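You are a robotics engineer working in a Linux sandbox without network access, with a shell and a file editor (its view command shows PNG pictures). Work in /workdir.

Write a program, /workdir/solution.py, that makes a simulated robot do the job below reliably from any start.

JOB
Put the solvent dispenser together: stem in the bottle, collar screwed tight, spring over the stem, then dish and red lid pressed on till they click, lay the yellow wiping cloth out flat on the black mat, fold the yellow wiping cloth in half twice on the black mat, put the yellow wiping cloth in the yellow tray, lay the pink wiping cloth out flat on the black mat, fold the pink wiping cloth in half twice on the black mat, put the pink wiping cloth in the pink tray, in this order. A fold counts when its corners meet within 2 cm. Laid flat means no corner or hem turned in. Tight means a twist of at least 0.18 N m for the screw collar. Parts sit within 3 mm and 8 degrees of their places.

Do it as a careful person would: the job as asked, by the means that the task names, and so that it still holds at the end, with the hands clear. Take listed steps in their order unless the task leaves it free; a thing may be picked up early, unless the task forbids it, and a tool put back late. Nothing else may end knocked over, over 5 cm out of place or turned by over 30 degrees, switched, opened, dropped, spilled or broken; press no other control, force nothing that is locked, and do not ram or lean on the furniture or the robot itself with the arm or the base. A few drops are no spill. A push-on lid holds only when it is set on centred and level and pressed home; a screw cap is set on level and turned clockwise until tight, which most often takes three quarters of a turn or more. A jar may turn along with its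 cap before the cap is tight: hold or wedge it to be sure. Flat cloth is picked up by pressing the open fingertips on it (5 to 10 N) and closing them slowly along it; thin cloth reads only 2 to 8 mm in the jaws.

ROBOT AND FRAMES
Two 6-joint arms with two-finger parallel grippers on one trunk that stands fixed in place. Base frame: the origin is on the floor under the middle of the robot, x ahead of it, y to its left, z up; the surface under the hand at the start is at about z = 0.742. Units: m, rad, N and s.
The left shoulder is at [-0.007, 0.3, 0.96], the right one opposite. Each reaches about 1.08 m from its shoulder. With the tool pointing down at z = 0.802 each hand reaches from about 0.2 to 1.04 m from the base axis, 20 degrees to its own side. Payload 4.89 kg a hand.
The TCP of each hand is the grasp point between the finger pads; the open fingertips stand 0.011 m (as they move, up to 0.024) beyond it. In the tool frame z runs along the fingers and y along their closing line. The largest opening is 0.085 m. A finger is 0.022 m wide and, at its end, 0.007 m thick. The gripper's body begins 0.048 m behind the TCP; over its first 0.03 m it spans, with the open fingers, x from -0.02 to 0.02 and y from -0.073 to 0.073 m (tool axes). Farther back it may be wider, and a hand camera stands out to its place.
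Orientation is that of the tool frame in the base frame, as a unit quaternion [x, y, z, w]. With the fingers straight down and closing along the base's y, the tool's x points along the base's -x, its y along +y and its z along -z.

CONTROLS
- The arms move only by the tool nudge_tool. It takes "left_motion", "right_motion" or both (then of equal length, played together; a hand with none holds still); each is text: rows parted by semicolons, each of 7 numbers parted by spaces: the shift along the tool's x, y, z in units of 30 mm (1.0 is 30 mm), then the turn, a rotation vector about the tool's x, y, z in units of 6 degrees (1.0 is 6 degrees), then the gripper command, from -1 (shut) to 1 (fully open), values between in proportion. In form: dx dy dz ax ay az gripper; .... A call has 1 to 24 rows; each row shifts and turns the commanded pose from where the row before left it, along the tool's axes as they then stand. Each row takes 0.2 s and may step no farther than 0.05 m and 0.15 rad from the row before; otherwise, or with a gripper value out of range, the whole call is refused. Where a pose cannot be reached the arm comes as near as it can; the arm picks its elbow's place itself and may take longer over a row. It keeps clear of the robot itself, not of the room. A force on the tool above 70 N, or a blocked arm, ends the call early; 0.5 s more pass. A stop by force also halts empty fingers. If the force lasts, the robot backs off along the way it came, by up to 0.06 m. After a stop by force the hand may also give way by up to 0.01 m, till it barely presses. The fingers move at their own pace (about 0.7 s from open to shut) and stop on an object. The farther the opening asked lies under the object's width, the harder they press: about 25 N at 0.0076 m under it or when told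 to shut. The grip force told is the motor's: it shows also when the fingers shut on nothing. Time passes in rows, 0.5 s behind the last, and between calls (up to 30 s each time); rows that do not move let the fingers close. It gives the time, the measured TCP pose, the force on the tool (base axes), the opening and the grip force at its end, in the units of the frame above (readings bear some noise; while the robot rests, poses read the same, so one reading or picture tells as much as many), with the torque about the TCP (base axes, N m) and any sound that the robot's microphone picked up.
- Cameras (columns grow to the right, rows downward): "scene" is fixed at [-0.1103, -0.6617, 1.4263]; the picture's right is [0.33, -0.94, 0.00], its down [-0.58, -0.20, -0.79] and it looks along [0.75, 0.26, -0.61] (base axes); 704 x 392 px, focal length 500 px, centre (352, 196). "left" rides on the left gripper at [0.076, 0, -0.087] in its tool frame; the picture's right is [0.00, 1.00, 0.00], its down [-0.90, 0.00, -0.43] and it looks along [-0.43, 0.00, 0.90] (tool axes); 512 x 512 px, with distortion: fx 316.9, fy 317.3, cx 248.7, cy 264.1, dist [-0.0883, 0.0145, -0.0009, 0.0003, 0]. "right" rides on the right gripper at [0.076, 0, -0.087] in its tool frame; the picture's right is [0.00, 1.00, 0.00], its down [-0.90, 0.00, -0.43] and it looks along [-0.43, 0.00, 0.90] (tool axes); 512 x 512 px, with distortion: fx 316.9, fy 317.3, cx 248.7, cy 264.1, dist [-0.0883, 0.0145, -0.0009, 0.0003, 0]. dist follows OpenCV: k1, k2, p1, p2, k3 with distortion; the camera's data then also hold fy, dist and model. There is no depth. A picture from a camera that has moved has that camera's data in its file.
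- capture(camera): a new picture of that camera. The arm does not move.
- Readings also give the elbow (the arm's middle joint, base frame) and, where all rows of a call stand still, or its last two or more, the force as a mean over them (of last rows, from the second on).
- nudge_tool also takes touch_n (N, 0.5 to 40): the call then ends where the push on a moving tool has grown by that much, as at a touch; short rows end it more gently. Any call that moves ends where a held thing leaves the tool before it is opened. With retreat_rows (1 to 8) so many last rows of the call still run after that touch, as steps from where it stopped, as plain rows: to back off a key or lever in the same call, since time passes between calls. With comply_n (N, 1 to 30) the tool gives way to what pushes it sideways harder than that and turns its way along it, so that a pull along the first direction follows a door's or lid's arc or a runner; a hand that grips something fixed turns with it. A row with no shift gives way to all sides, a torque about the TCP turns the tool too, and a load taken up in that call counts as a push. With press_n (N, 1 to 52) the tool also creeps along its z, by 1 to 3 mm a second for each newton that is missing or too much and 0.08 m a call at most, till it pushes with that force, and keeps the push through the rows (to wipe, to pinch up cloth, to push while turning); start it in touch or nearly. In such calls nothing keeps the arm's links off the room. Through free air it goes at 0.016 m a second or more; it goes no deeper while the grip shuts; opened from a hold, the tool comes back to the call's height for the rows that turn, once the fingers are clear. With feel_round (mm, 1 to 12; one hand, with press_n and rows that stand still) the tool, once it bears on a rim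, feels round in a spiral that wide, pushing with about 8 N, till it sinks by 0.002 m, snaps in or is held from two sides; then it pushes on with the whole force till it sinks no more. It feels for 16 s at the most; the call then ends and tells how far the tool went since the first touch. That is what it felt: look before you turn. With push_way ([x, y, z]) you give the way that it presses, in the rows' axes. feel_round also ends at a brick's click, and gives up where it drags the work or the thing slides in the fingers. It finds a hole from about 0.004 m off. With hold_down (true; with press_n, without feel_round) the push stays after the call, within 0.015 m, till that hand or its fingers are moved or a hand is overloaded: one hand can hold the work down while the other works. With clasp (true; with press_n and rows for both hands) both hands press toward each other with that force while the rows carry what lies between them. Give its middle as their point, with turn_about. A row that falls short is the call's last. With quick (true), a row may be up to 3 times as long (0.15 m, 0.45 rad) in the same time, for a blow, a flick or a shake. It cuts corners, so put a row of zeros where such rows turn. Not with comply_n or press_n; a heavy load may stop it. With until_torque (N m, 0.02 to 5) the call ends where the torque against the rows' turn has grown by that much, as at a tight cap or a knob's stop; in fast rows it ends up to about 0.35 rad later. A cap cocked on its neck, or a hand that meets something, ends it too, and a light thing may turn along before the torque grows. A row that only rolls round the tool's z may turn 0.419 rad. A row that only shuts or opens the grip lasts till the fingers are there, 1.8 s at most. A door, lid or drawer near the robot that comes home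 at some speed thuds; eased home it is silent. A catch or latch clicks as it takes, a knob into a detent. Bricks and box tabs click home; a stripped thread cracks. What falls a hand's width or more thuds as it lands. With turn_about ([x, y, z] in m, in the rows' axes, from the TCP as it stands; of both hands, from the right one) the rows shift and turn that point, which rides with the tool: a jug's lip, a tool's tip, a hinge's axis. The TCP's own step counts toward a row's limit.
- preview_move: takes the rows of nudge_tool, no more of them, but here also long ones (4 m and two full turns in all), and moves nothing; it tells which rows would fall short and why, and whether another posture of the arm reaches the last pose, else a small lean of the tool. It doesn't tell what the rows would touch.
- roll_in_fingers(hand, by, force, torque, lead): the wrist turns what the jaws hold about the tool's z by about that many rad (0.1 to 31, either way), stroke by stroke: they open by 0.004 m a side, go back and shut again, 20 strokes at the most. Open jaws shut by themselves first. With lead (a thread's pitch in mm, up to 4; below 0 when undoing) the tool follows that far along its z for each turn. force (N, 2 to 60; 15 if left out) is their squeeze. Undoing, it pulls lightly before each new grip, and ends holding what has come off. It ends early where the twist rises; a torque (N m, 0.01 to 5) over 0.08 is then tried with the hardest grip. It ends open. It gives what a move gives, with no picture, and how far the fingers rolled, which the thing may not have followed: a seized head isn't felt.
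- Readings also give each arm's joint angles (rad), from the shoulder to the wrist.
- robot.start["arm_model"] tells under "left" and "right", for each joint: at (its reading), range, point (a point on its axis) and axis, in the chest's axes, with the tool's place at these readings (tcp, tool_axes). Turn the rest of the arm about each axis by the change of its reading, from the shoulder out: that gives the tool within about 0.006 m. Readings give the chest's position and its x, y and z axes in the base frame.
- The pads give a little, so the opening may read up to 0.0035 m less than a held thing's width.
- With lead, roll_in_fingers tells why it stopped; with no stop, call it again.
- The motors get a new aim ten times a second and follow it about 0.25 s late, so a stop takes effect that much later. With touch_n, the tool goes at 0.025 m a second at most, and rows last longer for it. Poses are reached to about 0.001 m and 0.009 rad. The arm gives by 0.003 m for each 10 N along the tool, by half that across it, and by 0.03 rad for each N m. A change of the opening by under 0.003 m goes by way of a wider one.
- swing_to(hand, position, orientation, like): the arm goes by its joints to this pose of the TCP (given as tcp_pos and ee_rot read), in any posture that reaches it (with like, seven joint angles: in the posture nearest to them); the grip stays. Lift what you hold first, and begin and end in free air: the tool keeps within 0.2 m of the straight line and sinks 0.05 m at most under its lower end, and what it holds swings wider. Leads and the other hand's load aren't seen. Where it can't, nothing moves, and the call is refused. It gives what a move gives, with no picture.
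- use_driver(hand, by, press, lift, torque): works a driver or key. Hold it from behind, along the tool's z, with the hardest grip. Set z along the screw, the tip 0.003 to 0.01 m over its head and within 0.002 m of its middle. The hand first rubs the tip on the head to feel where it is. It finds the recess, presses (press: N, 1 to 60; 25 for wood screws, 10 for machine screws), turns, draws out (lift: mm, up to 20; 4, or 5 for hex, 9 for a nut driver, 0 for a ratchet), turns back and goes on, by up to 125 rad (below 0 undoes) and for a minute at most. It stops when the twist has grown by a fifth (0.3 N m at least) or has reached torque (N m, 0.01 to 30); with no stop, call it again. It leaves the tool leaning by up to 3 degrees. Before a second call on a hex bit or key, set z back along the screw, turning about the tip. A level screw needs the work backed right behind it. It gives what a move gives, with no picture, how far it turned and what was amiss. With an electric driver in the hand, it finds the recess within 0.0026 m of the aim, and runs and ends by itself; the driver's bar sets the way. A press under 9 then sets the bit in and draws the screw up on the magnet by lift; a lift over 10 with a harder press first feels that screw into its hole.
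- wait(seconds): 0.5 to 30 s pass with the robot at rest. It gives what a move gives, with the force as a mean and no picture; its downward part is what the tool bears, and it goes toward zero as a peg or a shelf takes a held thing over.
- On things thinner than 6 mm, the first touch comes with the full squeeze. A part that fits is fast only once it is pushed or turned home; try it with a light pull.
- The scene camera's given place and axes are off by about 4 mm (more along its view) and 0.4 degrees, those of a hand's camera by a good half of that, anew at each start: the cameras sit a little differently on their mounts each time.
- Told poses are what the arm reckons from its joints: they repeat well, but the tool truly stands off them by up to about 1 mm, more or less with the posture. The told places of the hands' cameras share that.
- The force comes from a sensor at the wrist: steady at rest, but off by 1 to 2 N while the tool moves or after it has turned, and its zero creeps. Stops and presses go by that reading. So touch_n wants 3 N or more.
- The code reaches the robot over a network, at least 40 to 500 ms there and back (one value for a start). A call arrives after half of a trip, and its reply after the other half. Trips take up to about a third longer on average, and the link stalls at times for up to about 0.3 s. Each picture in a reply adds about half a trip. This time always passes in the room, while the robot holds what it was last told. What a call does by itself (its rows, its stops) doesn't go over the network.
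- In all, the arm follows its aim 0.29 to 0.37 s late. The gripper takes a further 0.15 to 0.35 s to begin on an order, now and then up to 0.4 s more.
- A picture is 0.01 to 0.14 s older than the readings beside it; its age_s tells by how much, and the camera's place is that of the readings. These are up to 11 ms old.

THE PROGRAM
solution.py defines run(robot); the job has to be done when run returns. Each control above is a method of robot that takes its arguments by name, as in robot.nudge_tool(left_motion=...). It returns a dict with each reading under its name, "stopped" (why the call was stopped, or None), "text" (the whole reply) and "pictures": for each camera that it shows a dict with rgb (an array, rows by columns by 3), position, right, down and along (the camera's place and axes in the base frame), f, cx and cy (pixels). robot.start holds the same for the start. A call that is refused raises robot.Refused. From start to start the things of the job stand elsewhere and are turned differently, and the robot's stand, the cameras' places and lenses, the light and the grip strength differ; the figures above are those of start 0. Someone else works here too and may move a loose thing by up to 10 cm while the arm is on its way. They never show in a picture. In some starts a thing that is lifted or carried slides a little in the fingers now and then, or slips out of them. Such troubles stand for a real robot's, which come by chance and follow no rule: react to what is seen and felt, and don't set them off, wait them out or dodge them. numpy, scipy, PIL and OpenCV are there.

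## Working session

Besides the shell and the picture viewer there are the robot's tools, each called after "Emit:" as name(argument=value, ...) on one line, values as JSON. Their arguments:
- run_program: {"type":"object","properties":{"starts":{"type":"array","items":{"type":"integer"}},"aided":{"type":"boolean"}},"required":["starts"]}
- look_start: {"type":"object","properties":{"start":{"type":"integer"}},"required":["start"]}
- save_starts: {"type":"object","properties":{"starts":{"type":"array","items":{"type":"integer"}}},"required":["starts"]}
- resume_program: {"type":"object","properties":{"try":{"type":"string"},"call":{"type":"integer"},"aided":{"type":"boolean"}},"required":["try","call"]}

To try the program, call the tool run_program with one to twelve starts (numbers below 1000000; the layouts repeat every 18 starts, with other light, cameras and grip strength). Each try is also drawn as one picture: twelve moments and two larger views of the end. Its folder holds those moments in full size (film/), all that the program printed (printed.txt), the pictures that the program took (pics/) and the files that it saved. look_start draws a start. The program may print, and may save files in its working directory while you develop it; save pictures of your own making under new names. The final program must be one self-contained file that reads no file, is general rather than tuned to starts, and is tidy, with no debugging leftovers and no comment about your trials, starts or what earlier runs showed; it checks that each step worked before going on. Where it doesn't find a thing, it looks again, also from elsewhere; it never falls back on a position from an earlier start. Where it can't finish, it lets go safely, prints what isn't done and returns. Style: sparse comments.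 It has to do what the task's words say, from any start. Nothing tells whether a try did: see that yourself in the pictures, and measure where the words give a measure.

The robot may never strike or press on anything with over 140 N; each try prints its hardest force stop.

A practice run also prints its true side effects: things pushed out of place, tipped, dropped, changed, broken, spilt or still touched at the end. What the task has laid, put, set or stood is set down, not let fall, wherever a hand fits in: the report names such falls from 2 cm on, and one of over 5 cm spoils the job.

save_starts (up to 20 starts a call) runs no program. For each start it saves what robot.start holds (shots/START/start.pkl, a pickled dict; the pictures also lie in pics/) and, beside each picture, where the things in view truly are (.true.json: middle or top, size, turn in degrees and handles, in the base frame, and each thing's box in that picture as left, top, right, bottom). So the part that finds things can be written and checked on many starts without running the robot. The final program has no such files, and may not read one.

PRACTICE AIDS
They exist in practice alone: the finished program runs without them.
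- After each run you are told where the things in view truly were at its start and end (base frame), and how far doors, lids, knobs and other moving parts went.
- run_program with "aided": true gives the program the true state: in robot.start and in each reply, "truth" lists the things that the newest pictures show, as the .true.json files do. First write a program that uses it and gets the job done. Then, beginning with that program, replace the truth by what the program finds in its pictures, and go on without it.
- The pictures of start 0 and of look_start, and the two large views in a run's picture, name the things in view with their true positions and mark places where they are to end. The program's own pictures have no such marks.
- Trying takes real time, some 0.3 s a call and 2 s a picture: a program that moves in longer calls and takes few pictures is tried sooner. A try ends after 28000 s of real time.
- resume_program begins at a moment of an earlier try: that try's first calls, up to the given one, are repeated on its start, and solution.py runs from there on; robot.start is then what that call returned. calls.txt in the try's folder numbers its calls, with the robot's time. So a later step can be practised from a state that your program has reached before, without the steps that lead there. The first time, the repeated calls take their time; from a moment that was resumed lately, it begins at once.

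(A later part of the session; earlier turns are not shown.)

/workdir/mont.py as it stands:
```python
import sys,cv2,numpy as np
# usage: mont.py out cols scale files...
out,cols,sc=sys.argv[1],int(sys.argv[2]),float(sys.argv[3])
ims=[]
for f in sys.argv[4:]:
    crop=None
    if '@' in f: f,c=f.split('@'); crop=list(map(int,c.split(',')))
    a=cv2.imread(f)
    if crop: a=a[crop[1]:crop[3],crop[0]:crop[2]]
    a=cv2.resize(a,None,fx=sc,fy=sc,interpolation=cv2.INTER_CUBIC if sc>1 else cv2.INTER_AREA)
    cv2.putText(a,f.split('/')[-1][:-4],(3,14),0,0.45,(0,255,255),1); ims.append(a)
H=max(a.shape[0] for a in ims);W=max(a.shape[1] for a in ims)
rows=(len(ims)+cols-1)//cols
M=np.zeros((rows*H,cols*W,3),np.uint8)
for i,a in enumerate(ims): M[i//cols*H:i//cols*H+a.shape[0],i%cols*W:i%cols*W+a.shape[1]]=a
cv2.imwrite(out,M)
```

Emit:
run_program(starts=[38,39,41,42,43,45,46,47,48,50,52,53], aided=true)

```text
start 38: the program ran to its end; ended at 293 s after 153 calls; force stops 0; side effects: none; picture: runs/014_start38/film.png
truly, at the start (base frame, m): pump stem middle [0.82, -0.18, 0.751], turned -104.0 degrees; bronze spring middle [0.658, -0.367, 0.75], turned 87.0 degrees; screw collar middle [0.647, -0.287, 0.751], turned -83.0 degrees; steel dish middle [0.778, -0.498, 0.749], turned 168.0 degrees; red dust lid middle [0.89, -0.427, 0.748], turned -4.0 degrees; yellow wiping cloth middle [0.486, -0.091, 0.756], its own corners [[0.442, -0.006, 0.741], [0.424, -0.119, 0.741], [0.435, -0.161, 0.756], [0.616, -0.046, 0.741]], 34% lying open; black mat top [0.55, -0.385, 0.742], turned -90.0 degrees; yellow tray top [0.481, -0.678, 0.744], turned -96.0 degrees; pink wiping cloth middle [0.736, -0.08, 0.76], its own corners [[0.754, -0.104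, 0.742], [0.727, -0.187, 0.764], [0.694, -0.107, 0.791], [0.793, 0.014, 0.741]], 27% lying open; pink tray top [0.729, -0.672, 0.744], turned -83.0 degrees; brass thumb nut middle [0.557, 0.117, 0.748], turned -90.0 degrees; brass thumb nut middle [0.495, 0.117, 0.748], turned -90.0 degrees; mist hood middle [0.557, 0.178, 0.765], turned -90.0 degrees; mist hood middle [0.495, 0.178, 0.765], turned -90.0 degrees; blue battery cell middle [0.7, 0.114, 0.753], turned -90.0 degrees; red link plug middle [0.62, 0.18, 0.752], turned -90.0 degrees
truly, at the end (base frame, m): pump stem middle [0.796, -0.387, 0.807], turned 35.0 degrees; bronze spring middle [0.796, -0.387, 0.846], turned 85.0 degrees; screw collar middle [0.796, -0.387, 0.829], turned -136.0 degrees; red dust lid middle [0.796, -0.387, 0.871], turned -13.0 degrees; yellow wiping cloth middle [0.486, -0.091, 0.756], its own corners [[0.442, -0.006, 0.741], [0.424, -0.119, 0.741], [0.435, -0.161, 0.756], [0.616, -0.046, 0.741]], 34% lying open; black mat top [0.55, -0.385, 0.742], turned -90.0 degrees; yellow tray top [0.481, -0.678, 0.744], turned -96.0 degrees; pink wiping cloth middle [0.736, -0.08, 0.76], its own corners [[0.754, -0.104, 0.742], [0.727, -0.187, 0.764], [0.694, -0.107, 0.791], [0.793, 0.014, 0.741]], 27% lying open; pink tray top [0.729, -0.672, 0.744], turned -83.0 degrees; dispenser bottle middle [0.796, -0.387, 0.786], turned -132.0 degrees; mist hood middle [0.495, 0.24, 0.765], turned -90.0 degrees; mist hood middle [0.495, 0.178, 0.765], turned -90.0 degrees; mist hood middle [0.557, 0.24, 0.765], turned -90.0 degrees; mist hood middle [0.557, 0.178, 0.765], turned -90.0 degrees; brass thumb nut middle [0.495, 0.117, 0.748], turned -90.0 degrees; pink tray middle [0.729, -0.672,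 0.755], turned -83.0 degrees

start 39: the program ran to its end; ended at 183 s after 108 calls; force stops 0; side effects: wk lid is still touched; picture: runs/014_start39/film.png
truly, at the start (base frame, m): pump stem middle [0.771, -0.502, 0.752], turned 81.0 degrees; bronze spring middle [0.71, -0.506, 0.75], turned 70.0 degrees; screw collar middle [0.655, -0.493, 0.751], turned 49.0 degrees; steel dish middle [0.646, -0.382, 0.751], turned 22.0 degrees; red dust lid middle [0.771, -0.255, 0.748], turned 107.0 degrees; yellow wiping cloth middle [0.489, -0.129, 0.756], its own corners [[0.428, -0.043, 0.741], [0.426, -0.151, 0.741], [0.443, -0.199, 0.743], [0.617, -0.082, 0.741]], 34% lying open; black mat top [0.55, -0.435, 0.742], turned -90.0 degrees; yellow tray top [0.476, -0.723, 0.744], turned -96.0 degrees; pink wiping cloth middle [0.786, -0.132, 0.759], its own corners [[0.776, -0.133, 0.741], [0.78, -0.226, 0.767], [0.746, -0.143, 0.788], [0.847, -0.064, 0.741]], 29% lying open; pink tray top [0.702, -0.721, 0.744], turned -93.0 degrees; brass thumb nut middle [0.495, 0.067, 0.748], turned -90.0 degrees; mist hood middle [0.495, 0.128, 0.765], turned -90.0 degrees; yellow tray middle [0.476, -0.723, 0.755], turned -96.0 degrees; brass thumb nut middle [0.557, 0.067, 0.748], turned -90.0 degrees; mist hood middle [0.557, 0.128, 0.765], turned -90.0 degrees; mist hood middle [0.495, 0.19, 0.765], turned -90.0 degrees
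truly, at the end (base frame, m): pump stem middle [0.793, -0.436, 0.807], turned 29.0 degrees; bronze spring middle [0.794, -0.436, 0.848], turned 72.0 degrees; screw collar middle [0.793, -0.435, 0.83], turned 160.0 degrees; steel dish middle [0.793, -0.436, 0.866], turned 22.0 degrees; red dust lid middle [0.83, -0.437, 0.931], turned -178.0 degrees; yellow wiping cloth middle [0.489, -0.129, 0.756], its own corners [[0.428, -0.043, 0.741], [0.426, -0.151, 0.741], [0.443, -0.199, 0.743], [0.617, -0.082, 0.741]], 34% lying open; black mat top [0.55, -0.435, 0.742], turned -90.0 degrees; yellow tray top [0.476, -0.723, 0.744], turned -96.0 degrees; pink wiping cloth middle [0.786, -0.132, 0.759], its own corners [[0.776, -0.133, 0.741], [0.78, -0.226, 0.767], [0.746, -0.142, 0.788], [0.847, -0.064, 0.741]], 29% lying open; pink tray top [0.702, -0.721, 0.744], turned -93.0 degrees; dispenser bottle middle [0.793, -0.435, 0.786], turned -143.0 degrees; mist hood middle [0.495, 0.19, 0.765], turned -90.0 degrees; mist hood middle [0.495, 0.128, 0.765], turned -90.0 degrees; mist hood middle [0.557, 0.19, 0.765], turned -90.0 degrees; mist hood middle [0.557, 0.128, 0.765], turned -90.0 degrees; pink tray middle [0.702, -0.721, 0.755], turned -93.0 degrees

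start 41: the program ran to its end; ended at 170 s after 109 calls; force stops 0; side effects: none; picture: runs/014_start41/film.png
truly, at the start (base frame, m): pump stem middle [0.905, -0.317, 0.751], turned 11.0 degrees; bronze spring middle [1.008, -0.358, 0.748], turned -126.0 degrees; screw collar middle [0.597, -0.391, 0.751], turned 171.0 degrees; steel dish middle [0.951, -0.497, 0.749], turned -122.0 degrees; red dust lid middle [0.87, -0.131, 0.748], turned 137.0 degrees; yellow wiping cloth middle [0.563, -0.063, 0.756], its own corners [[0.515, 0.022, 0.746], [0.502, -0.079, 0.741], [0.51, -0.123, 0.749], [0.693, -0.013, 0.741]], 34% lying open; black mat top [0.6, -0.335, 0.742], turned -90.0 degrees; yellow tray top [0.525, -0.622, 0.744], turned -96.0 degrees; pink wiping cloth middle [0.842, -0.015, 0.757], its own corners [[0.829, -0.017, 0.741], [0.853, -0.114, 0.756], [0.887, -0.075, 0.749], [0.899, 0.071, 0.741]], 35% lying open; pink tray top [0.754, -0.616, 0.744], turned -91.0 degrees; yellow tray middle [0.525, -0.622, 0.755], turned -96.0 degrees; brass thumb nut middle [0.545, 0.167, 0.748], turned -90.0 degrees; mist hood middle [0.545, 0.228, 0.765], turned -90.0 degrees; brass thumb nut middle [0.607, 0.167, 0.748], turned -90.0 degrees; pink tray middle [0.754, -0.616, 0.755], turned -91.0 degrees; mist hood middle [0.607, 0.228, 0.765], turned -90.0 degrees
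truly, at the end (base frame, m): pump stem middle [0.846, -0.333, 0.807], turned 22.0 degrees; bronze spring middle [0.847, -0.334, 0.85], turned -132.0 degrees; screw collar middle [0.846, -0.333, 0.832], turned 147.0 degrees; steel dish middle [0.846, -0.334, 0.868], turned -123.0 degrees; red dust lid middle [0.87, -0.131, 0.748], turned 137.0 degrees; yellow wiping cloth middle [0.563, -0.063, 0.756], its own corners [[0.515, 0.022, 0.746], [0.502, -0.079, 0.741], [0.51, -0.123, 0.749], [0.693, -0.013, 0.741]], 34% lying open; black mat top [0.6, -0.335, 0.742], turned -90.0 degrees; yellow tray top [0.525, -0.622, 0.744], turned -96.0 degrees; pink wiping cloth middle [0.842, -0.015, 0.757], its own corners [[0.829, -0.017, 0.741], [0.853, -0.114, 0.756], [0.887, -0.075, 0.749], [0.899, 0.071, 0.741]], 35% lying open; pink tray top [0.754, -0.616, 0.744], turned -91.0 degrees; dispenser bottle middle [0.846, -0.333, 0.786], turned -157.0 degrees; mist hood middle [0.545, 0.228, 0.765], turned -90.0 degrees; mist hood middle [0.545, 0.29, 0.765], turned -90.0 degrees; pink tray middle [0.754, -0.616, 0.755], turned -91.0 degrees; brass thumb nut middle [0.545, 0.167, 0.748], turned -90.0 degrees; mist hood middle [0.607, 0.228, 0.765], turned -90.0 degrees

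start 42: the program ran to its end; ended at 234 s after 139 calls; force stops 0; side effects: wk lid is still touched; picture: runs/014_start42/film.png
truly, at the start (base frame, m): pump stem middle [0.936, -0.264, 0.751], turned -98.0 degrees; bronze spring middle [0.628, -0.438, 0.75], turned -20.0 degrees; screw collar middle [0.825, -0.437, 0.749], turned 67.0 degrees; steel dish middle [0.937, -0.518, 0.749], turned 45.0 degrees; red dust lid middle [0.697, -0.155, 0.75], turned -55.0 degrees; yellow wiping cloth middle [0.55, -0.03, 0.758], its own corners [[0.464, 0.059, 0.741], [0.479, -0.054, 0.741], [0.494, -0.077, 0.765], [0.677, 0.015, 0.741]], 32% lying open; black mat top [0.6, -0.335, 0.742], turned -90.0 degrees; yellow tray top [0.517, -0.625, 0.744], turned -92.0 degrees; pink wiping cloth middle [0.781, 0.009, 0.76], its own corners [[0.787, 0.011, 0.741], [0.768, -0.086, 0.769], [0.735, 0.013, 0.797], [0.843, 0.09, 0.741]], 27% lying open; pink tray top [0.779, -0.626, 0.744], turned -81.0 degrees; yellow tray middle [0.517, -0.625, 0.755], turned -92.0 degrees; brass thumb nut middle [0.545, 0.167, 0.748], turned -90.0 degrees; brass thumb nut middle [0.607, 0.167, 0.748], turned -90.0 degrees; mist hood middle [0.545, 0.228, 0.765], turned -90.0 degrees; mist hood middle [0.607, 0.228, 0.765], turned -90.0 degrees; red link plug middle [0.67, 0.23, 0.752], turned -90.0 degrees
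truly, at the end (base frame, m): bronze spring middle [0.846, -0.33, 0.846], turned -16.0 degrees; screw collar middle [0.846, -0.33, 0.829], turned -33.0 degrees; steel dish middle [0.845, -0.33, 0.866], turned 44.0 degrees; red dust lid middle [0.883, -0.329, 0.931], turned -55.0 degrees; yellow wiping cloth middle [0.55, -0.03, 0.758], its own corners [[0.464, 0.059, 0.741], [0.479, -0.054, 0.741], [0.494, -0.077, 0.765], [0.677, 0.015, 0.741]], 32% lying open; black mat top [0.6, -0.335, 0.742], turned -90.0 degrees; yellow tray top [0.517, -0.625, 0.744], turned -92.0 degrees; pink wiping cloth middle [0.781, 0.009, 0.76], its own corners [[0.787, 0.011, 0.741], [0.768, -0.086, 0.769], [0.735, 0.013, 0.797], [0.843, 0.09, 0.741]], 27% lying open; pink tray top [0.779, -0.626, 0.744], turned -81.0 degrees; dispenser bottle middle [0.846, -0.33, 0.786], turned 166.0 degrees; mist hood middle [0.545, 0.228, 0.765], turned -90.0 degrees; mist hood middle [0.545, 0.29, 0.765], turned -90.0 degrees; brass thumb nut middle [0.545, 0.167, 0.748], turned -90.0 degrees; pink tray middle [0.779, -0.626, 0.755], turned -81.0 degrees; mist hood middle [0.607, 0.228, 0.765], turned -90.0 degrees; mist hood middle [0.607, 0.29, 0.765], turned -90.0 degrees

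start 43: the program ran to its end; ended at 205 s after 132 calls; force stops 0; side effects: none; picture: runs/014_start43/film.png
truly, at the start (base frame, m): pump stem middle [0.819, -0.176, 0.751], turned -89.0 degrees; bronze spring middle [0.937, -0.271, 0.748], turned -88.0 degrees; screw collar middle [0.836, -0.568, 0.749], turned -179.0 degrees; steel dish middle [0.587, -0.328, 0.751], turned -18.0 degrees; red dust lid middle [0.935, -0.39, 0.748], turned 40.0 degrees; yellow wiping cloth middle [0.448, -0.085, 0.755], its own corners [[0.398, 0.0, 0.742], [0.382, -0.102, 0.741], [0.391, -0.149, 0.75], [0.576, -0.036, 0.741]], 34% lying open; black mat top [0.55, -0.385, 0.742], turned -90.0 degrees; yellow tray top [0.466, -0.68, 0.744], turned -90.0 degrees; pink wiping cloth middle [0.708, -0.101, 0.761], its own corners [[0.684, -0.092, 0.741], [0.714, -0.183, 0.764], [0.733, -0.14, 0.775], [0.756, 0.001, 0.741]], 27% lying open; pink tray top [0.697, -0.685, 0.744], turned -86.0 degrees; brass thumb nut middle [0.557, 0.117, 0.748], turned -90.0 degrees; mist hood middle [0.557, 0.178, 0.765], turned -90.0 degrees; brass thumb nut middle [0.495, 0.117, 0.748], turned -90.0 degrees; mist hood middle [0.495, 0.178, 0.765], turned -90.0 degrees; red link plug middle [0.62, 0.18, 0.752], turned -90.0 degrees; blue battery cell middle [0.7, 0.114, 0.753], turned -90.0 degrees
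truly, at the end (base frame, m): screw collar middle [0.794, -0.384, 0.829], turned 135.0 degrees; steel dish middle [0.794, -0.384, 0.866], turned -18.0 degrees; red dust lid middle [0.794, -0.384, 0.871], turned 40.0 degrees; yellow wiping cloth middle [0.448, -0.085, 0.755], its own corners [[0.398, 0.0, 0.742], [0.382, -0.102, 0.741], [0.391, -0.149, 0.75], [0.576, -0.036, 0.741]], 34% lying open; black mat top [0.55, -0.385, 0.742], turned -90.0 degrees; yellow tray top [0.466, -0.68, 0.744], turned -90.0 degrees; pink wiping cloth middle [0.708, -0.101, 0.761], its own corners [[0.684, -0.092, 0.741], [0.714, -0.183, 0.764], [0.733, -0.14, 0.775], [0.756, 0.001, 0.741]], 27% lying open; pink tray top [0.697, -0.685, 0.744], turned -86.0 degrees; dispenser bottle middle [0.794, -0.384, 0.786], turned -123.0 degrees; mist hood middle [0.495, 0.24, 0.765], turned -90.0 degrees; mist hood middle [0.495, 0.178, 0.765], turned -90.0 degrees; mist hood middle [0.557, 0.24, 0.765], turned -90.0 degrees; mist hood middle [0.557, 0.178, 0.765], turned -90.0 degrees; brass thumb nut middle [0.495, 0.117, 0.748], turned -90.0 degrees; brass thumb nut middle [0.557, 0.117, 0.748], turned -90.0 degrees; pink tray middle [0.697, -0.685, 0.755], turned -86.0 degrees

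start 45: the program ran to its end; ended at 185 s after 108 calls; force stops 2, the hardest at 162 N; side effects: wk dish is still touched; picture: runs/014_start45/film.png
truly, at the start (base frame, m): pump stem middle [0.755, -0.258, 0.752], turned -43.0 degrees; bronze spring middle [0.899, -0.166, 0.748], turned -139.0 degrees; screw collar middle [0.897, -0.518, 0.749], turned 4.0 degrees; steel dish middle [0.959, -0.31, 0.749], turned -174.0 degrees; red dust lid middle [0.711, -0.496, 0.75], turned 67.0 degrees; yellow wiping cloth middle [0.502, -0.092, 0.757], its own corners [[0.443, -0.008, 0.741], [0.44, -0.117, 0.741], [0.451, -0.162, 0.741], [0.629, -0.039, 0.741]], 33% lying open; black mat top [0.6, -0.385, 0.742], turned -90.0 degrees; yellow tray top [0.529, -0.673, 0.744], turned -88.0 degrees; pink wiping cloth middle [0.78, -0.055, 0.76], its own corners [[0.782, -0.056, 0.741], [0.773, -0.139, 0.761], [0.761, -0.094, 0.81], [0.81, 0.056, 0.741]], 28% lying open; pink tray top [0.751, -0.675, 0.744], turned -82.0 degrees; brass thumb nut middle [0.545, 0.117, 0.748], turned -90.0 degrees; brass thumb nut middle [0.607, 0.117, 0.748], turned -90.0 degrees; yellow tray middle [0.529, -0.673, 0.755], turned -88.0 degrees; mist hood middle [0.545, 0.178, 0.765], turned -90.0 degrees; mist hood middle [0.607, 0.178, 0.765], turned -90.0 degrees; blue battery cell middle [0.75, 0.114, 0.753], turned -90.0 degrees
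truly, at the end (base frame, m): pump stem middle [1.002, -0.373, 0.906], turned 65.0 degrees; bronze spring middle [1.02, -0.37, 0.94], turned -144.0 degrees; screw collar middle [1.011, -0.37, 0.925], turned -42.0 degrees; steel dish middle [1.027, -0.368, 0.958], turned -169.0 degrees; red dust lid middle [0.711, -0.496, 0.75], turned 67.0 degrees; yellow wiping cloth middle [0.502, -0.092, 0.757], its own corners [[0.443, -0.008, 0.741], [0.44, -0.117, 0.741], [0.451, -0.162, 0.741], [0.629, -0.039, 0.741]], 33% lying open; black mat top [0.6, -0.385, 0.742], turned -90.0 degrees; yellow tray top [0.529, -0.673, 0.744], turned -88.0 degrees; pink wiping cloth middle [0.78, -0.055, 0.76], its own corners [[0.782, -0.056, 0.741], [0.773, -0.139, 0.761], [0.761, -0.094, 0.81], [0.81, 0.056, 0.741]], 28% lying open; pink tray top [0.751, -0.675, 0.744], turned -82.0 degrees; dispenser bottle middle [0.993, -0.374, 0.887], turned -120.0 degrees; mist hood middle [0.545, 0.24, 0.765], turned -90.0 degrees; mist hood middle [0.545, 0.178, 0.765], turned -90.0 degrees; mist hood middle [0.607, 0.24, 0.765], turned -90.0 degrees; brass thumb nut middle [0.545, 0.117, 0.748], turned -90.0 degrees; mist hood middle [0.607, 0.178, 0.765], turned -90.0 degrees

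start 46: the program ran to its end; ended at 199 s after 124 calls; force stops 0; side effects: none; picture: runs/014_start46/film.png
truly, at the start (base frame, m): pump stem middle [0.966, -0.236, 0.751], turned -5.0 degrees; bronze spring middle [0.997, -0.45, 0.748], turned -9.0 degrees; screw collar middle [0.945, -0.2, 0.749], turned 54.0 degrees; steel dish middle [0.884, -0.457, 0.749], turned -89.0 degrees; red dust lid middle [0.709, -0.404, 0.75], turned 123.0 degrees; yellow wiping cloth middle [0.512, -0.038, 0.755], its own corners [[0.474, 0.043, 0.746], [0.449, -0.056, 0.741], [0.458, -0.102, 0.746], [0.631, -0.005, 0.741]], 32% lying open; black mat top [0.6, -0.335, 0.742], turned -90.0 degrees; yellow tray top [0.535, -0.625, 0.744], turned -90.0 degrees; pink wiping cloth middle [0.814, 0.007, 0.757], its own corners [[0.823, -0.005, 0.741], [0.804, -0.101, 0.759], [0.785, 0.021, 0.788], [0.859, 0.104, 0.741]], 30% lying open; pink tray top [0.765, -0.632, 0.744], turned -90.0 degrees; yellow tray middle [0.535, -0.625, 0.755], turned -90.0 degrees; brass thumb nut middle [0.545, 0.167, 0.748], turned -90.0 degrees; mist hood middle [0.545, 0.228, 0.765], turned -90.0 degrees; brass thumb nut middle [0.607, 0.167, 0.748], turned -90.0 degrees; mist hood middle [0.607, 0.228, 0.765], turned -90.0 degrees; mist hood middle [0.545, 0.29, 0.765], turned -90.0 degrees
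truly, at the end (base frame, m): bronze spring middle [0.842, -0.337, 0.846], turned -10.0 degrees; screw collar middle [0.842, -0.336, 0.829], turned -63.0 degrees; red dust lid middle [0.842, -0.336, 0.871], turned 124.0 degrees; yellow wiping cloth middle [0.512, -0.038, 0.755], its own corners [[0.474, 0.043, 0.746], [0.449, -0.056, 0.741], [0.458, -0.102, 0.746], [0.631, -0.005, 0.741]], 32% lying open; black mat top [0.6, -0.335, 0.742], turned -90.0 degrees; yellow tray top [0.535, -0.625, 0.744], turned -90.0 degrees; pink wiping cloth middle [0.814, 0.007, 0.757], its own corners [[0.823, -0.005, 0.741], [0.804, -0.101, 0.759], [0.785, 0.021, 0.788], [0.859, 0.104, 0.741]], 30% lying open; pink tray top [0.765, -0.632, 0.744], turned -90.0 degrees; dispenser bottle middle [0.842, -0.336, 0.786], turned 164.0 degrees; mist hood middle [0.545, 0.228, 0.765], turned -90.0 degrees; mist hood middle [0.545, 0.29, 0.765], turned -90.0 degrees; brass thumb nut middle [0.545, 0.167, 0.748], turned -90.0 degrees; mist hood middle [0.607, 0.228, 0.765], turned -90.0 degrees; mist hood middle [0.607, 0.29, 0.765], turned -90.0 degrees; pink tray middle [0.765, -0.632, 0.755], turned -90.0 degrees; brass thumb nut middle [0.607, 0.167, 0.748], turned -90.0 degrees

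start 47: the program ran to its end; ended at 233 s after 131 calls; force stops 0; side effects: none; picture: runs/014_start47/film.png
truly, at the start (base frame, m): pump stem middle [0.758, -0.508, 0.753], turned -168.0 degrees; bronze spring middle [0.851, -0.278, 0.748], turned 150.0 degrees; screw collar middle [0.928, -0.56, 0.749], turned 165.0 degrees; steel dish middle [0.947, -0.248, 0.749], turned -103.0 degrees; red dust lid middle [0.977, -0.449, 0.748], turned 175.0 degrees; yellow wiping cloth middle [0.564, -0.16, 0.755], its own corners [[0.463, -0.084, 0.741], [0.506, -0.182, 0.741], [0.521, -0.227, 0.751], [0.687, -0.096, 0.741]], 34% lying open; black mat top [0.65, -0.435, 0.742], turned -90.0 degrees; yellow tray top [0.571, -0.727, 0.744], turned -92.0 degrees; pink wiping cloth middle [0.832, -0.161, 0.757], its own corners [[0.818, -0.157, 0.741], [0.846, -0.251, 0.779], [0.805, -0.128, 0.757], [0.862, -0.065, 0.741]], 27% lying open; pink tray top [0.851, -0.736, 0.744], turned -89.0 degrees; brass thumb nut middle [0.595, 0.067, 0.748], turned -90.0 degrees; brass thumb nut middle [0.657, 0.067, 0.748], turned -90.0 degrees; mist hood middle [0.595, 0.128, 0.765], turned -90.0 degrees; mist hood middle [0.657, 0.128, 0.765], turned -90.0 degrees; mist hood middle [0.595, 0.19, 0.765], turned -90.0 degrees; red link plug middle [0.72, 0.13, 0.752], turned -90.0 degrees
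truly, at the end (base frame, m): pump stem middle [0.893, -0.433, 0.807], turned -94.0 degrees; bronze spring middle [0.893, -0.433, 0.846], turned -135.0 degrees; screw collar middle [0.893, -0.433, 0.829], turned -28.0 degrees; steel dish middle [0.893, -0.433, 0.866], turned -102.0 degrees; red dust lid middle [0.893, -0.433, 0.871], turned -167.0 degrees; yellow wiping cloth middle [0.564, -0.16, 0.755], its own corners [[0.463, -0.084, 0.741], [0.506, -0.182, 0.741], [0.521, -0.227, 0.751], [0.687, -0.096, 0.741]], 34% lying open; black mat top [0.65, -0.435, 0.742], turned -90.0 degrees; yellow tray top [0.571, -0.727, 0.744], turned -92.0 degrees; pink wiping cloth middle [0.832, -0.161, 0.757], its own corners [[0.818, -0.157, 0.741], [0.846, -0.251, 0.779], [0.805, -0.128, 0.757], [0.862, -0.065, 0.741]], 27% lying open; pink tray top [0.851, -0.736, 0.744], turned -89.0 degrees; dispenser bottle middle [0.893, -0.433, 0.786], turned 88.0 degrees; mist hood middle [0.595, 0.19, 0.765], turned -90.0 degrees; pink tray middle [0.851, -0.736, 0.755], turned -89.0 degrees; mist hood middle [0.595, 0.128, 0.765], turned -90.0 degrees; mist hood middle [0.657, 0.19, 0.765], turned -90.0 degrees; brass thumb nut middle [0.595, 0.067, 0.748], turned -90.0 degrees

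start 48: the program ran to its end; ended at 175 s after 122 calls; force stops 0; side effects: none; picture: runs/014_start48/film.png
truly, at the start (base frame, m): pump stem middle [0.806, -0.478, 0.751], turned 121.0 degrees; bronze spring middle [0.92, -0.534, 0.748], turned 40.0 degrees; screw collar middle [0.628, -0.343, 0.751], turned -56.0 degrees; steel dish middle [0.612, -0.486, 0.751], turned -76.0 degrees; red dust lid middle [0.712, -0.364, 0.75], turned -106.0 degrees; yellow wiping cloth middle [0.459, -0.08, 0.754], its own corners [[0.452, 0.01, 0.741], [0.397, -0.068, 0.741], [0.378, -0.126, 0.741], [0.603, -0.094, 0.741]], 37% lying open; black mat top [0.55, -0.385, 0.742], turned -90.0 degrees; yellow tray top [0.484, -0.671, 0.744], turned -86.0 degrees; pink wiping cloth middle [0.749, -0.081, 0.758], its own corners [[0.754, -0.092, 0.741], [0.725, -0.173, 0.778], [0.752, -0.132, 0.781], [0.82, -0.001, 0.741]], 29% lying open; pink tray top [0.753, -0.684, 0.744], turned -84.0 degrees; yellow tray middle [0.484, -0.671, 0.755], turned -86.0 degrees; brass thumb nut middle [0.495, 0.117, 0.748], turned -90.0 degrees; brass thumb nut middle [0.557, 0.117, 0.748], turned -90.0 degrees; mist hood middle [0.495, 0.178, 0.765], turned -90.0 degrees; mist hood middle [0.557, 0.178, 0.765], turned -90.0 degrees; mist hood middle [0.495, 0.24, 0.765], turned -90.0 degrees
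truly, at the end (base frame, m): pump stem middle [0.792, -0.386, 0.807], turned 43.0 degrees; bronze spring middle [0.792, -0.386, 0.846], turned 40.0 degrees; screw collar middle [0.792, -0.385, 0.829], turned -105.0 degrees; steel dish middle [0.792, -0.386, 0.866], turned -76.0 degrees; red dust lid middle [0.792, -0.386, 0.871], turned -106.0 degrees; yellow wiping cloth middle [0.459, -0.08, 0.754], its own corners [[0.452, 0.01, 0.741], [0.397, -0.068, 0.741], [0.378, -0.126, 0.741], [0.603, -0.094, 0.741]], 37% lying open; black mat top [0.55, -0.385, 0.742], turned -90.0 degrees; yellow tray top [0.484, -0.671, 0.744], turned -86.0 degrees; pink wiping cloth middle [0.749, -0.081, 0.758], its own corners [[0.754, -0.092, 0.741], [0.725, -0.173, 0.778], [0.752, -0.132, 0.781], [0.82, -0.001, 0.741]], 29% lying open; pink tray top [0.753, -0.684, 0.744], turned -84.0 degrees; dispenser bottle middle [0.792, -0.385, 0.786], turned -131.0 degrees; mist hood middle [0.495, 0.24, 0.765], turned -90.0 degrees; mist hood middle [0.495, 0.178, 0.765], turned -90.0 degrees; mist hood middle [0.557, 0.24, 0.765], turned -90.0 degrees; mist hood middle [0.557, 0.178, 0.765], turned -90.0 degrees; brass thumb nut middle [0.495, 0.117, 0.748], turned -90.0 degrees

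start 50: the program ran to its end; ended at 97 s after 60 calls; force stops 16, the hardest at 122 N; side effects: none; picture: runs/014_start50/film.png
truly, at the start (base frame, m): pump stem middle [0.914, -0.482, 0.751], turned 78.0 degrees; bronze spring middle [0.821, -0.152, 0.748], turned -155.0 degrees; screw collar middle [0.81, -0.49, 0.749], turned -11.0 degrees; steel dish middle [0.67, -0.419, 0.751], turned 97.0 degrees; red dust lid middle [0.903, -0.339, 0.748], turned 122.0 degrees; yellow wiping cloth middle [0.486, -0.076, 0.756], its own corners [[0.433, 0.012, 0.741], [0.424, -0.098, 0.741], [0.433, -0.153, 0.741], [0.613, -0.033, 0.741]], 34% lying open; black mat top [0.55, -0.385, 0.742], turned -90.0 degrees; yellow tray top [0.473, -0.68, 0.744], turned -88.0 degrees; pink wiping cloth middle [0.791, -0.041, 0.759], its own corners [[0.775, -0.026, 0.741], [0.786, -0.127, 0.765], [0.745, -0.029, 0.79], [0.856, 0.05, 0.741]], 29% lying open; pink tray top [0.74, -0.693, 0.744], turned -90.0 degrees; yellow tray middle [0.473, -0.68, 0.755], turned -88.0 degrees; brass thumb nut middle [0.557, 0.117, 0.748], turned -90.0 degrees; brass thumb nut middle [0.495, 0.117, 0.748], turned -90.0 degrees; mist hood middle [0.557, 0.178, 0.765], turned -90.0 degrees; mist hood middle [0.495, 0.178, 0.765], turned -90.0 degrees; pink tray middle [0.74, -0.693, 0.755], turned -90.0 degrees
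truly, at the end (base frame, m): pump stem middle [0.914, -0.482, 0.751], turned 78.0 degrees; bronze spring middle [0.821, -0.152, 0.748], turned -155.0 degrees; screw collar middle [0.81, -0.49, 0.749], turned -11.0 degrees; steel dish middle [0.67, -0.419, 0.751], turned 97.0 degrees; red dust lid middle [0.903, -0.339, 0.748], turned 122.0 degrees; yellow wiping cloth middle [0.486, -0.076, 0.756], its own corners [[0.433, 0.012, 0.741], [0.424, -0.098, 0.741], [0.433, -0.153, 0.741], [0.613, -0.033, 0.741]], 34% lying open; black mat top [0.55, -0.385, 0.742], turned -90.0 degrees; yellow tray top [0.473, -0.68, 0.744], turned -88.0 degrees; pink wiping cloth middle [0.791, -0.041, 0.759], its own corners [[0.775, -0.026, 0.741], [0.786, -0.127, 0.765], [0.745, -0.029, 0.79], [0.856, 0.05, 0.741]], 29% lying open; pink tray top [0.74, -0.693, 0.744], turned -90.0 degrees; dispenser bottle middle [0.79, -0.385, 0.786], turned -90.0 degrees; mist hood middle [0.495, 0.24, 0.765], turned -90.0 degrees; pink tray middle [0.74, -0.693, 0.755], turned -90.0 degrees; mist hood middle [0.495, 0.178, 0.765], turned -90.0 degrees; mist hood middle [0.557, 0.24, 0.765], turned -90.0 degrees; mist hood middle [0.557, 0.178, 0.765], turned -90.0 degrees

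start 52: the program ran to its end; ended at 206 s after 134 calls; force stops 0; side effects: none; picture: runs/014_start52/film.png
truly, at the start (base frame, m): pump stem middle [0.854, -0.094, 0.751], turned 73.0 degrees; bronze spring middle [0.636, -0.436, 0.75], turned -72.0 degrees; screw collar middle [0.89, -0.275, 0.749], turned -57.0 degrees; steel dish middle [0.833, -0.473, 0.749], turned 1.0 degrees; red dust lid middle [0.596, -0.332, 0.75], turned 159.0 degrees; yellow wiping cloth middle [0.474, -0.085, 0.759], its own corners [[0.424, 0.01, 0.741], [0.405, -0.097, 0.741], [0.416, -0.129, 0.746], [0.61, -0.068, 0.741]], 33% lying open; black mat top [0.55, -0.385, 0.742], turned -90.0 degrees; yellow tray top [0.49, -0.689, 0.744], turned -93.0 degrees; pink wiping cloth middle [0.71, -0.056, 0.76], its own corners [[0.725, -0.058, 0.741], [0.709, -0.159, 0.753], [0.675, -0.044, 0.793], [0.741, 0.047, 0.741]], 28% lying open; pink tray top [0.737, -0.678, 0.744], turned -92.0 degrees; brass thumb nut middle [0.557, 0.117, 0.748], turned -90.0 degrees; brass thumb nut middle [0.495, 0.117, 0.748], turned -90.0 degrees; mist hood middle [0.557, 0.178, 0.765], turned -90.0 degrees; mist hood middle [0.495, 0.178, 0.765], turned -90.0 degrees; blue battery cell middle [0.7, 0.114, 0.753], turned -90.0 degrees; red link plug middle [0.62, 0.18, 0.752], turned -90.0 degrees
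truly, at the end (base frame, m): pump stem middle [0.796, -0.385, 0.807], turned 62.0 degrees; bronze spring middle [0.796, -0.385, 0.846], turned -73.0 degrees; screw collar middle [0.796, -0.384, 0.829], turned -94.0 degrees; steel dish middle [0.796, -0.385, 0.866], turned 16.0 degrees; red dust lid middle [0.796, -0.385, 0.871], turned 159.0 degrees; yellow wiping cloth middle [0.474, -0.085, 0.759], its own corners [[0.424, 0.01, 0.741], [0.405, -0.097, 0.741], [0.416, -0.129, 0.746], [0.61, -0.068, 0.741]], 33% lying open; black mat top [0.55, -0.385, 0.742], turned -90.0 degrees; yellow tray top [0.49, -0.689, 0.744], turned -93.0 degrees; pink wiping cloth middle [0.71, -0.056, 0.76], its own corners [[0.725, -0.058, 0.741], [0.709, -0.159, 0.753], [0.675, -0.044, 0.793], [0.741, 0.047, 0.741]], 28% lying open; pink tray top [0.737, -0.678, 0.744], turned -92.0 degrees; dispenser bottle middle [0.796, -0.384, 0.786], turned -130.0 degrees; mist hood middle [0.495, 0.24, 0.765], turned -90.0 degrees; mist hood middle [0.495, 0.178, 0.765], turned -90.0 degrees; mist hood middle [0.557, 0.24, 0.765], turned -90.0 degrees; mist hood middle [0.557, 0.178, 0.765], turned -90.0 degrees; brass thumb nut middle [0.495, 0.117, 0.748], turned -90.0 degrees

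start 53: the program ran to its end; ended at 232 s after 149 calls; force stops 0; side effects: wk lid is still touched; picture: runs/014_start53/film.png
truly, at the start (base frame, m): pump stem middle [0.817, -0.562, 0.751], turned -87.0 degrees; bronze spring middle [0.646, -0.609, 0.75], turned -8.0 degrees; screw collar middle [0.89, -0.396, 0.749], turned 42.0 degrees; steel dish middle [0.581, -0.414, 0.751], turned -16.0 degrees; red dust lid middle [0.626, -0.521, 0.75], turned -3.0 degrees; yellow wiping cloth middle [0.476, -0.198, 0.756], its own corners [[0.4, -0.097, 0.741], [0.411, -0.216, 0.741], [0.428, -0.259, 0.761], [0.605, -0.145, 0.741]], 35% lying open; black mat top [0.55, -0.485, 0.742], turned -90.0 degrees; yellow tray top [0.484, -0.775, 0.744], turned -93.0 degrees; pink wiping cloth middle [0.737, -0.158, 0.757], its own corners [[0.73, -0.154, 0.741], [0.735, -0.26, 0.779], [0.706, -0.153, 0.781], [0.791, -0.094, 0.741]], 27% lying open; pink tray top [0.722, -0.776, 0.744], turned -82.0 degrees; brass thumb nut middle [0.557, 0.017, 0.748], turned -90.0 degrees; mist hood middle [0.557, 0.078, 0.765], turned -90.0 degrees; brass thumb nut middle [0.495, 0.017, 0.748], turned -90.0 degrees; mist hood middle [0.495, 0.078, 0.765], turned -90.0 degrees; red link plug middle [0.62, 0.08, 0.752], turned -90.0 degrees; blue battery cell middle [0.7, 0.014, 0.753], turned -90.0 degrees
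truly, at the end (base frame, m): bronze spring middle [0.793, -0.488, 0.847], turned -13.0 degrees; screw collar middle [0.793, -0.487, 0.829], turned -63.0 degrees; steel dish middle [0.792, -0.487, 0.866], turned -16.0 degrees; red dust lid middle [0.829, -0.487, 0.931], turned -4.0 degrees; yellow wiping cloth middle [0.476, -0.198, 0.756], its own corners [[0.4, -0.097, 0.741], [0.411, -0.216, 0.741], [0.428, -0.259, 0.761], [0.605, -0.145, 0.741]], 35% lying open; black mat top [0.55, -0.485, 0.742], turned -90.0 degrees; yellow tray top [0.484, -0.775, 0.744], turned -93.0 degrees; pink wiping cloth middle [0.737, -0.158, 0.757], its own corners [[0.73, -0.154, 0.741], [0.735, -0.26, 0.779], [0.706, -0.153, 0.781], [0.791, -0.094, 0.741]], 27% lying open; pink tray top [0.722, -0.776, 0.744], turned -82.0 degrees; dispenser bottle middle [0.793, -0.487, 0.786], turned 111.0 degrees; mist hood middle [0.495, 0.14, 0.765], turned -90.0 degrees; mist hood middle [0.495, 0.078, 0.765], turned -90.0 degrees; mist hood middle [0.557, 0.14, 0.765], turned -90.0 degrees; pink tray middle [0.722, -0.776, 0.755], turned -82.0 degrees; mist hood middle [0.557, 0.078, 0.765], turned -90.0 degrees; brass thumb nut middle [0.495, 0.017, 0.748], turned -90.0 degrees
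```

```bash
cd /workdir/runs; for s in 39 42 53; do echo == $s; tail -7 014_start$s/log.txt | cut -c1-150; done; echo == 41; grep -E "turn|press|sink|push|TROU" 014_start41/log.txt | cut -c1-130; echo == 45; tail -14 014_start45/trace.txt | cut -c1-200; echo == 50; sed -n '9,20p' 014_start50/trace.txt | cut -c1-220
```

```text
== 39
inhand lid [0.0003, 0.0001, 0.0161] 1
aim ['dish'] [0.794, -0.4359, 0.832] 0.3695
aim ['dish'] [0.7939, -0.4361, 0.832] 0.4345
aim ['dish'] [0.7937, -0.4358, 0.832] 0.3337
aim ['dish'] [0.7936, -0.4358, 0.832] 0.3434
aim ['dish'] [0.7939, -0.4357, 0.832] 0.3476
TROUBLE the bottle was not found again
== 42
sink -0.0015 224.4 [0.8459, -0.3304, 0.8881] yaw 0.00 F [0.3, 0.1, 4.3] Tz -0.01 gap 0.0468  
aim ['dish'] [0.8461, -0.3299, 0.832] 0.3976
aim ['dish'] [0.846, -0.3301, 0.832] 0.4458
aim ['dish'] [0.846, -0.33, 0.832] 0.3893
aim ['dish'] [0.8461, -0.33, 0.832] 0.4463
aim ['dish'] [0.8461, -0.3299, 0.832] 0.4063
TROUBLE the bottle was not found again
== 53
sink -0.0026 224.1 [0.7922, -0.4871, 0.8876] yaw 0.00 F [-0.3, -0.2, 2.5] Tz 0.01 gap 0.0467  
aim ['dish'] [0.7924, -0.4871, 0.832] 0.4182
aim ['dish'] [0.7925, -0.4873, 0.832] 0.4201
aim ['dish'] [0.7924, -0.487, 0.832] 0.4246
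aim ['dish'] [0.7926, -0.4872, 0.832] 0.3332
aim ['dish'] [0.7922, -0.487, 0.832] 0.4049
TROUBLE the bottle was not found again
== 41
sink 0.0004 67.6 [0.8427, -0.3356, 0.852] yaw -0.00 F [0.8, 1.0, -0.4] Tz 0.0 gap 0.0376 STOP the force on the tool chang 
press 75.3 [0.8416, -0.336, 0.8442] yaw 2.70 F [-4.8, -2.4, 13.2] Tz -0.06 gap 0.0376  
turn 0.03 77.3 [0.8405, -0.3364, 0.8436] yaw 1.36 F [-7.7, -1.5, 18.0] Tz 0.02 gap 0.0376  
turn 0.02 79.3 [0.8411, -0.3346, 0.843] yaw 0.01 F [-5.5, 2.3, 17.5] Tz 0.02 gap 0.0376  
turn 0.04 81.4 [0.8423, -0.3338, 0.8424] yaw -1.34 F [1.7, 4.5, 18.2] Tz 0.05 gap 0.0376  
turn 0.02 83.4 [0.8431, -0.3342, 0.8418] yaw -2.69 F [4.8, 2.4, 18.8] Tz 0.04 gap 0.0376  
press 94.5 [0.8438, -0.3347, 0.841] yaw 2.70 F [-4.7, -2.2, 12.3] Tz -0.04 gap 0.0383  
turn 0.36 96.5 [0.8438, -0.3347, 0.8387] yaw 1.36 F [-4.4, -2.9, 19.3] Tz 0.33 gap 0.0376  
sink 0.0031 116.9 [0.8419, -0.3347, 0.8691] yaw 0.00 F [-0.5, -0.6, 0.8] Tz -0.01 gap 0.0182 STOP the force on the tool chang 
sink 0.0020 120.4 [0.842, -0.3349, 0.868] yaw 0.00 F [0.0, 0.4, -0.9] Tz 0.01 gap 0.0182 STOP the force on the tool chang 
sink 0.0007 139.3 [0.8455, -0.3346, 0.8853] yaw 0.00 F [0.6, -0.2, 0.8] Tz -0.01 gap 0.0409 STOP the force on the tool chang 
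push 0.0009 147.7 [0.8464, -0.3341, 0.9009] yaw 0.00 F [-0.8, -0.3, 14.4] Tz 0.01 gap 0.0  
push 0.0008 149.5 [0.8468, -0.3343, 0.9008] yaw 0.00 F [-2.2, -1.1, 28.4] Tz 0.01 gap 0.0  
push 0.0006 151.3 [0.8472, -0.3341, 0.9006] yaw 0.00 F [-3.0, -0.8, 40.4] Tz -0.01 gap 0.0  
push 0.0009 162.5 [0.8479, -0.3342, 0.9009] yaw -0.00 F [-2.1, 1.0, 14.7] Tz 0.01 gap 0.0  
push 0.0008 164.3 [0.8479, -0.334, 0.9008] yaw -0.00 F [-2.2, 0.9, 28.6] Tz 0.0 gap 0.0  
push 0.0006 166.1 [0.8484, -0.3339, 0.9006] yaw -0.00 F [-4.0, 1.0, 40.1] Tz -0.01 gap 0.0  
TROUBLE the dish did not click
== 45
161.4 r n5 [0.959, -0.3118, 0.8954] [-0.0, 0.05, 0.0] F [-0.3, -0.5, 0.5] Tz 0.0 gap 0.085 0.1   
163.4 r n4 [0.9595, -0.3107, 0.796] [-0.0, 0.0, 0.0] F [-0.3, -0.4, -0.2] Tz 0.0 gap 0.058 0.0   
165.3 r n3 [0.9596, -0.3098, 0.7664] [-0.0, 0.0, -0.01] F [0.6, 0.1, 0.4] Tz 0.0 gap 0.058 0.0 {'touch_n': 8}  
167.3 r n1 [0.9596, -0.3099, 0.7665] [-0.0, 0.0, -0.01] F [0.6, 0.1, 0.4] Tz 0.0 gap 0.0418 27.1   
169.2 r n4 [0.9595, -0.3113, 0.9155] [-0.0, 0.05, 0.0] F [0.2, 0.5, -0.6] Tz 0.0 gap 0.0418 26.3   
171.4 r n3 [0.8843, -0.3834, 0.9342] [-0.0, -0.0, -0.0] F [0.1, 0.5, -0.7] Tz 0.01 gap 0.0418 26.3   
173.2 r n4 [0.8477, -0.3846, 0.8944] [-0.0, 0.01, 0.01] F [0.2, -0.1, 0.0] Tz 0.0 gap 0.0418 26.6   
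174.7 r n4 [0.848, -0.3846, 0.8827] [-0.0, 0.0, -0.01] F [-0.1, -0.6, 3.9] Tz -0.01 gap 0.0418 26.5 {'touch_n': 5}  ['heard: snap']
176.6 r n1 [0.8473, -0.3855, 0.9241] [-0.0, -0.0, -0.0] F [-0.2, 0.4, -2.0] Tz -0.01 gap 0.0418 26.8   
177.5 r n1 [0.8822, -0.3839, 0.9349] [-0.0, 0.01, 0.01] F [0.1, 0.0, -1.5] Tz -0.01 gap 0.0418 26.5   
179.4 r n4 [1.0128, -0.3832, 0.9741] [0.0, 0.31, 0.01] F [0.3, 0.4, -1.5] Tz 0.03 gap 0.041 26.2   
180.9 r n5 [1.0228, -0.3732, 0.9712] [0.0, 0.29, 0.01] F [0.8, 0.5, -1.7] Tz 0.02 gap 0.041 26.9   ['right hand out of reach, approached as far as the arm can: row 1 (row 1: joint 3']
182.2 r n3 [1.0263, -0.3698, 0.9895] [-0.01, 0.36, 0.02] F [-2.9, 1.7, 0.0] Tz -0.02 gap 0.0407 26.2   the force on the tool passed its limit at 16 ['stops so far: 1, the hardest at 162 N']
184.6 r n2 [1.0312, -0.3679, 0.9752] [-0.01, 0.4, 0.02] F [-5.4, 1.4, 1.2] Tz -0.01 gap 0.0407 25.8   the force on the tool passed its limit at 84 ['stops so far: 2, the hardest at 162 N']
== 50
29.2 r n4 [0.9464, -0.4873, 0.8976] [-0.2, 0.02, 0.0] F [-0.8, 1.5, 2.2] Tz -0.01 gap 0.0619 0.2   the force on the tool passed its limit at 74 ['stops so far: 1, the hardest at 74 N']
30.9 r n13 [0.946, -0.4888, 0.8867] [-0.2, 0.01, 0.01] F [-4.8, 0.9, -3.2] Tz 0.03 gap 0.0325 0.2 {'touch_n': 8}  the force on the tool changed by as much as  ['stops so far: 1, the hardest at 74 N']
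32.1 r n1 [0.9458, -0.4892, 0.8869] [-0.2, 0.01, 0.0] F [-6.6, -0.7, -1.8] Tz -0.01 gap 0.0325 0.0   ['stops so far: 1, the hardest at 74 N']
33.5 r n2 [0.9536, -0.4895, 0.8637] [-0.18, 0.1, 0.01] F [-9.5, 5.1, -5.7] Tz 0.19 gap 0.0325 0.0   the force on the tool passed its limit at 76 ['stops so far: 2, the hardest at 76 N']
35.9 r n3 [0.9153, -0.4817, 0.9042] [-0.2, -0.02, -0.0] F [-0.2, 0.2, -0.3] Tz 0.0 gap 0.0853 0.0   ['stops so far: 2, the hardest at 76 N']
38.0 r n4 [0.9522, -0.4891, 0.9389] [-0.18, 0.15, 0.01] F [-5.0, -0.4, 10.9] Tz 0.02 gap 0.0463 0.1   the force on the tool passed its limit at 12 ['stops so far: 3, the hardest at 122 N']
41.9 r n17 [0.9481, -0.4815, 0.8518] [-0.17, 0.04, 0.01] F [-3.1, -0.2, 0.4] Tz 0.02 gap 0.032 0.0 {'touch_n': 8}  the force on the tool changed by as much as  ['stops so far: 3, the hardest at 122 N']
43.3 r n1 [0.948, -0.4816, 0.8514] [-0.17, 0.03, 0.01] F [0.2, -0.7, -0.7] Tz -0.02 gap 0.032 0.1   ['stops so far: 3, the hardest at 122 N']
44.9 r n2 [0.9527, -0.485, 0.8408] [-0.17, 0.09, 0.01] F [-6.5, -0.7, -3.3] Tz 0.03 gap 0.032 0.0   the force on the tool passed its limit at 70 ['stops so far: 4, the hardest at 122 N']
47.3 r n3 [0.9165, -0.4811, 0.8981] [-0.19, -0.01, -0.0] F [0.3, -1.1, -0.6] Tz -0.01 gap 0.0853 0.1   ['stops so far: 4, the hardest at 122 N']
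49.7 r n4 [0.9458, -0.487, 0.8973] [-0.19, 0.01, -0.0] F [-6.2, 1.4, -3.9] Tz 0.13 gap 0.0463 0.1   the force on the tool passed its limit at 77 ['stops so far: 5, the hardest at 122 N']
51.1 r n13 [0.9452, -0.487, 0.8956] [-0.19, 0.0, 0.0] F [-0.2, -1.1, 0.3] Tz 0.0 gap 0.0325 0.0 {'touch_n': 8}  the force on the tool changed by as much as  ['stops so far: 5, the hardest at 122 N']
```

```bash
cd /workdir/runs; awk '$1>66 && $1<100' 014_start41/trace.txt | cut -c1-135; grep -h "inhand" 014_start*/log.txt | awk '{print $2,$3,$4,$5,$6}' | tr -d '[],' | awk '{k=$1; if(!(k in n)){a[k]=$4;b[k]=$4;c[k]=$2;d[k]=$2} n[k]++; if($4<a[k])a[k]=$4; if($4>b[k])b[k]=$4; if($2<c[k])c[k]=$2; if($2>d[k])d[k]=$2} END{for(k in n)print k,n[k],"z",a[k],b[k],"x",c[k],d[k]}'; grep -c LOST 014*/log.txt | tr '\n' ' '; cd ..; python3 mont.py tmp/a.png 4 1.3 $(for s in 39 42 53 43; do ls runs/014_start$s/s*_aim.png | tail -3 | head -1 | sed 's/$/@130,90,370,330/'; done)
```

```text
67.6 r n8 [0.8427, -0.3356, 0.852] [-0.0, 0.0, 0.01] F [0.8, 1.0, -0.4] Tz 0.0 gap 0.0376 26.2 {'touch_n': 5}  the force on the tool ch
69.0 r n1 [0.8428, -0.3356, 0.8522] [-0.0, 0.0, 0.01] F [0.5, 0.9, -0.1] Tz 0.0 gap 0.0541 0.0   
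71.4 r n8 [0.8412, -0.3354, 0.8548] [2.7, 0.0, 0.0] F [-1.9, -0.8, -2.3] Tz -0.03 gap 0.0541 0.1   
72.4 r n1 [0.8411, -0.3352, 0.8482] [2.7, 0.0, 0.0] F [-1.8, -0.3, -1.7] Tz -0.02 gap 0.0541 0.1   
74.0 r n1 [0.8411, -0.3353, 0.8483] [2.7, 0.0, 0.0] F [-2.2, -0.3, -2.1] Tz -0.02 gap 0.0383 25.6   
75.3 r n3 [0.8416, -0.336, 0.8442] [2.7, -0.0, -0.0] F [-4.8, -2.4, 13.2] Tz -0.06 gap 0.0376 25.7 {'press_n': 18}  
77.3 r n6 [0.8405, -0.3364, 0.8436] [1.36, -0.01, -0.0] F [-7.7, -1.5, 18.0] Tz 0.02 gap 0.0376 25.9 {'press_n': 18}  
79.3 r n6 [0.8411, -0.3346, 0.843] [0.01, 0.01, -0.0] F [-5.5, 2.3, 17.5] Tz 0.02 gap 0.0376 26.2 {'press_n': 18}  
81.4 r n6 [0.8423, -0.3338, 0.8424] [-1.34, 0.01, 0.01] F [1.7, 4.5, 18.2] Tz 0.05 gap 0.0376 25.6 {'press_n': 18}  
83.4 r n6 [0.8431, -0.3342, 0.8418] [-2.69, -0.01, 0.01] F [4.8, 2.4, 18.8] Tz 0.04 gap 0.0376 25.2 {'press_n': 18}  
84.4 r n1 [0.8426, -0.3348, 0.8417] [-2.7, -0.0, 0.01] F [4.5, 3.3, 8.1] Tz 0.01 gap 0.0376 25.5   
86.2 r n1 [0.8426, -0.3349, 0.8417] [-2.7, -0.0, 0.01] F [2.6, 1.3, 2.1] Tz 0.0 gap 0.0541 0.2   
90.0 r n15 [0.8421, -0.3348, 0.849] [2.69, 0.01, 0.0] F [-2.1, -0.7, -2.0] Tz -0.03 gap 0.0541 0.1   
91.0 r n1 [0.8432, -0.334, 0.8456] [2.7, -0.0, -0.0] F [-1.6, -0.9, -1.5] Tz -0.04 gap 0.0535 0.1   
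93.1 r n1 [0.8432, -0.334, 0.8457] [2.7, -0.0, -0.0] F [-1.7, -1.3, -1.4] Tz -0.02 gap 0.0389 25.5   
94.5 r n3 [0.8438, -0.3347, 0.841] [2.7, -0.01, 0.0] F [-4.7, -2.2, 12.3] Tz -0.04 gap 0.0383 26.0 {'press_n': 18}  
96.5 r n6 [0.8438, -0.3347, 0.8387] [1.36, -0.0, -0.0] F [-4.4, -2.9, 19.3] Tz 0.33 gap 0.0376 26.0 {'press_n': 18}  
97.5 r n1 [0.8437, -0.3345, 0.8388] [1.36, -0.0, -0.0] F [-2.5, -2.3, 8.1] Tz 0.12 gap 0.0376 25.8   
99.7 r n1 [0.8437, -0.3345, 0.8388] [1.36, -0.0, -0.0] F [-1.3, 0.0, -1.5] Tz -0.02 gap 0.0597 0.0   
dish 22 z 0.0161 0.018 x -0.0014 0.0016
lid 19 z 0.0141 0.1981 x -0.0574 0.0009
spring 22 z 0.017 0.0194 x -0.0008 0.0019
collar 22 z 0.0146 0.0171 x -0.0014 0.0013
stem 23 z 0.0396 0.0424 x 0.0399 0.0434
014_start38/log.txt:1 014_start39/log.txt:0 014_start41/log.txt:0 014_start42/log.txt:0 014_start43/log.txt:0 014_start45/log.txt:0 014_start46/log.txt:0 014_start47/log.txt:0 014_start48/log.txt:0 014_start50/log.txt:0 014_start52/log.txt:0 014_start53/log.txt:1 
```

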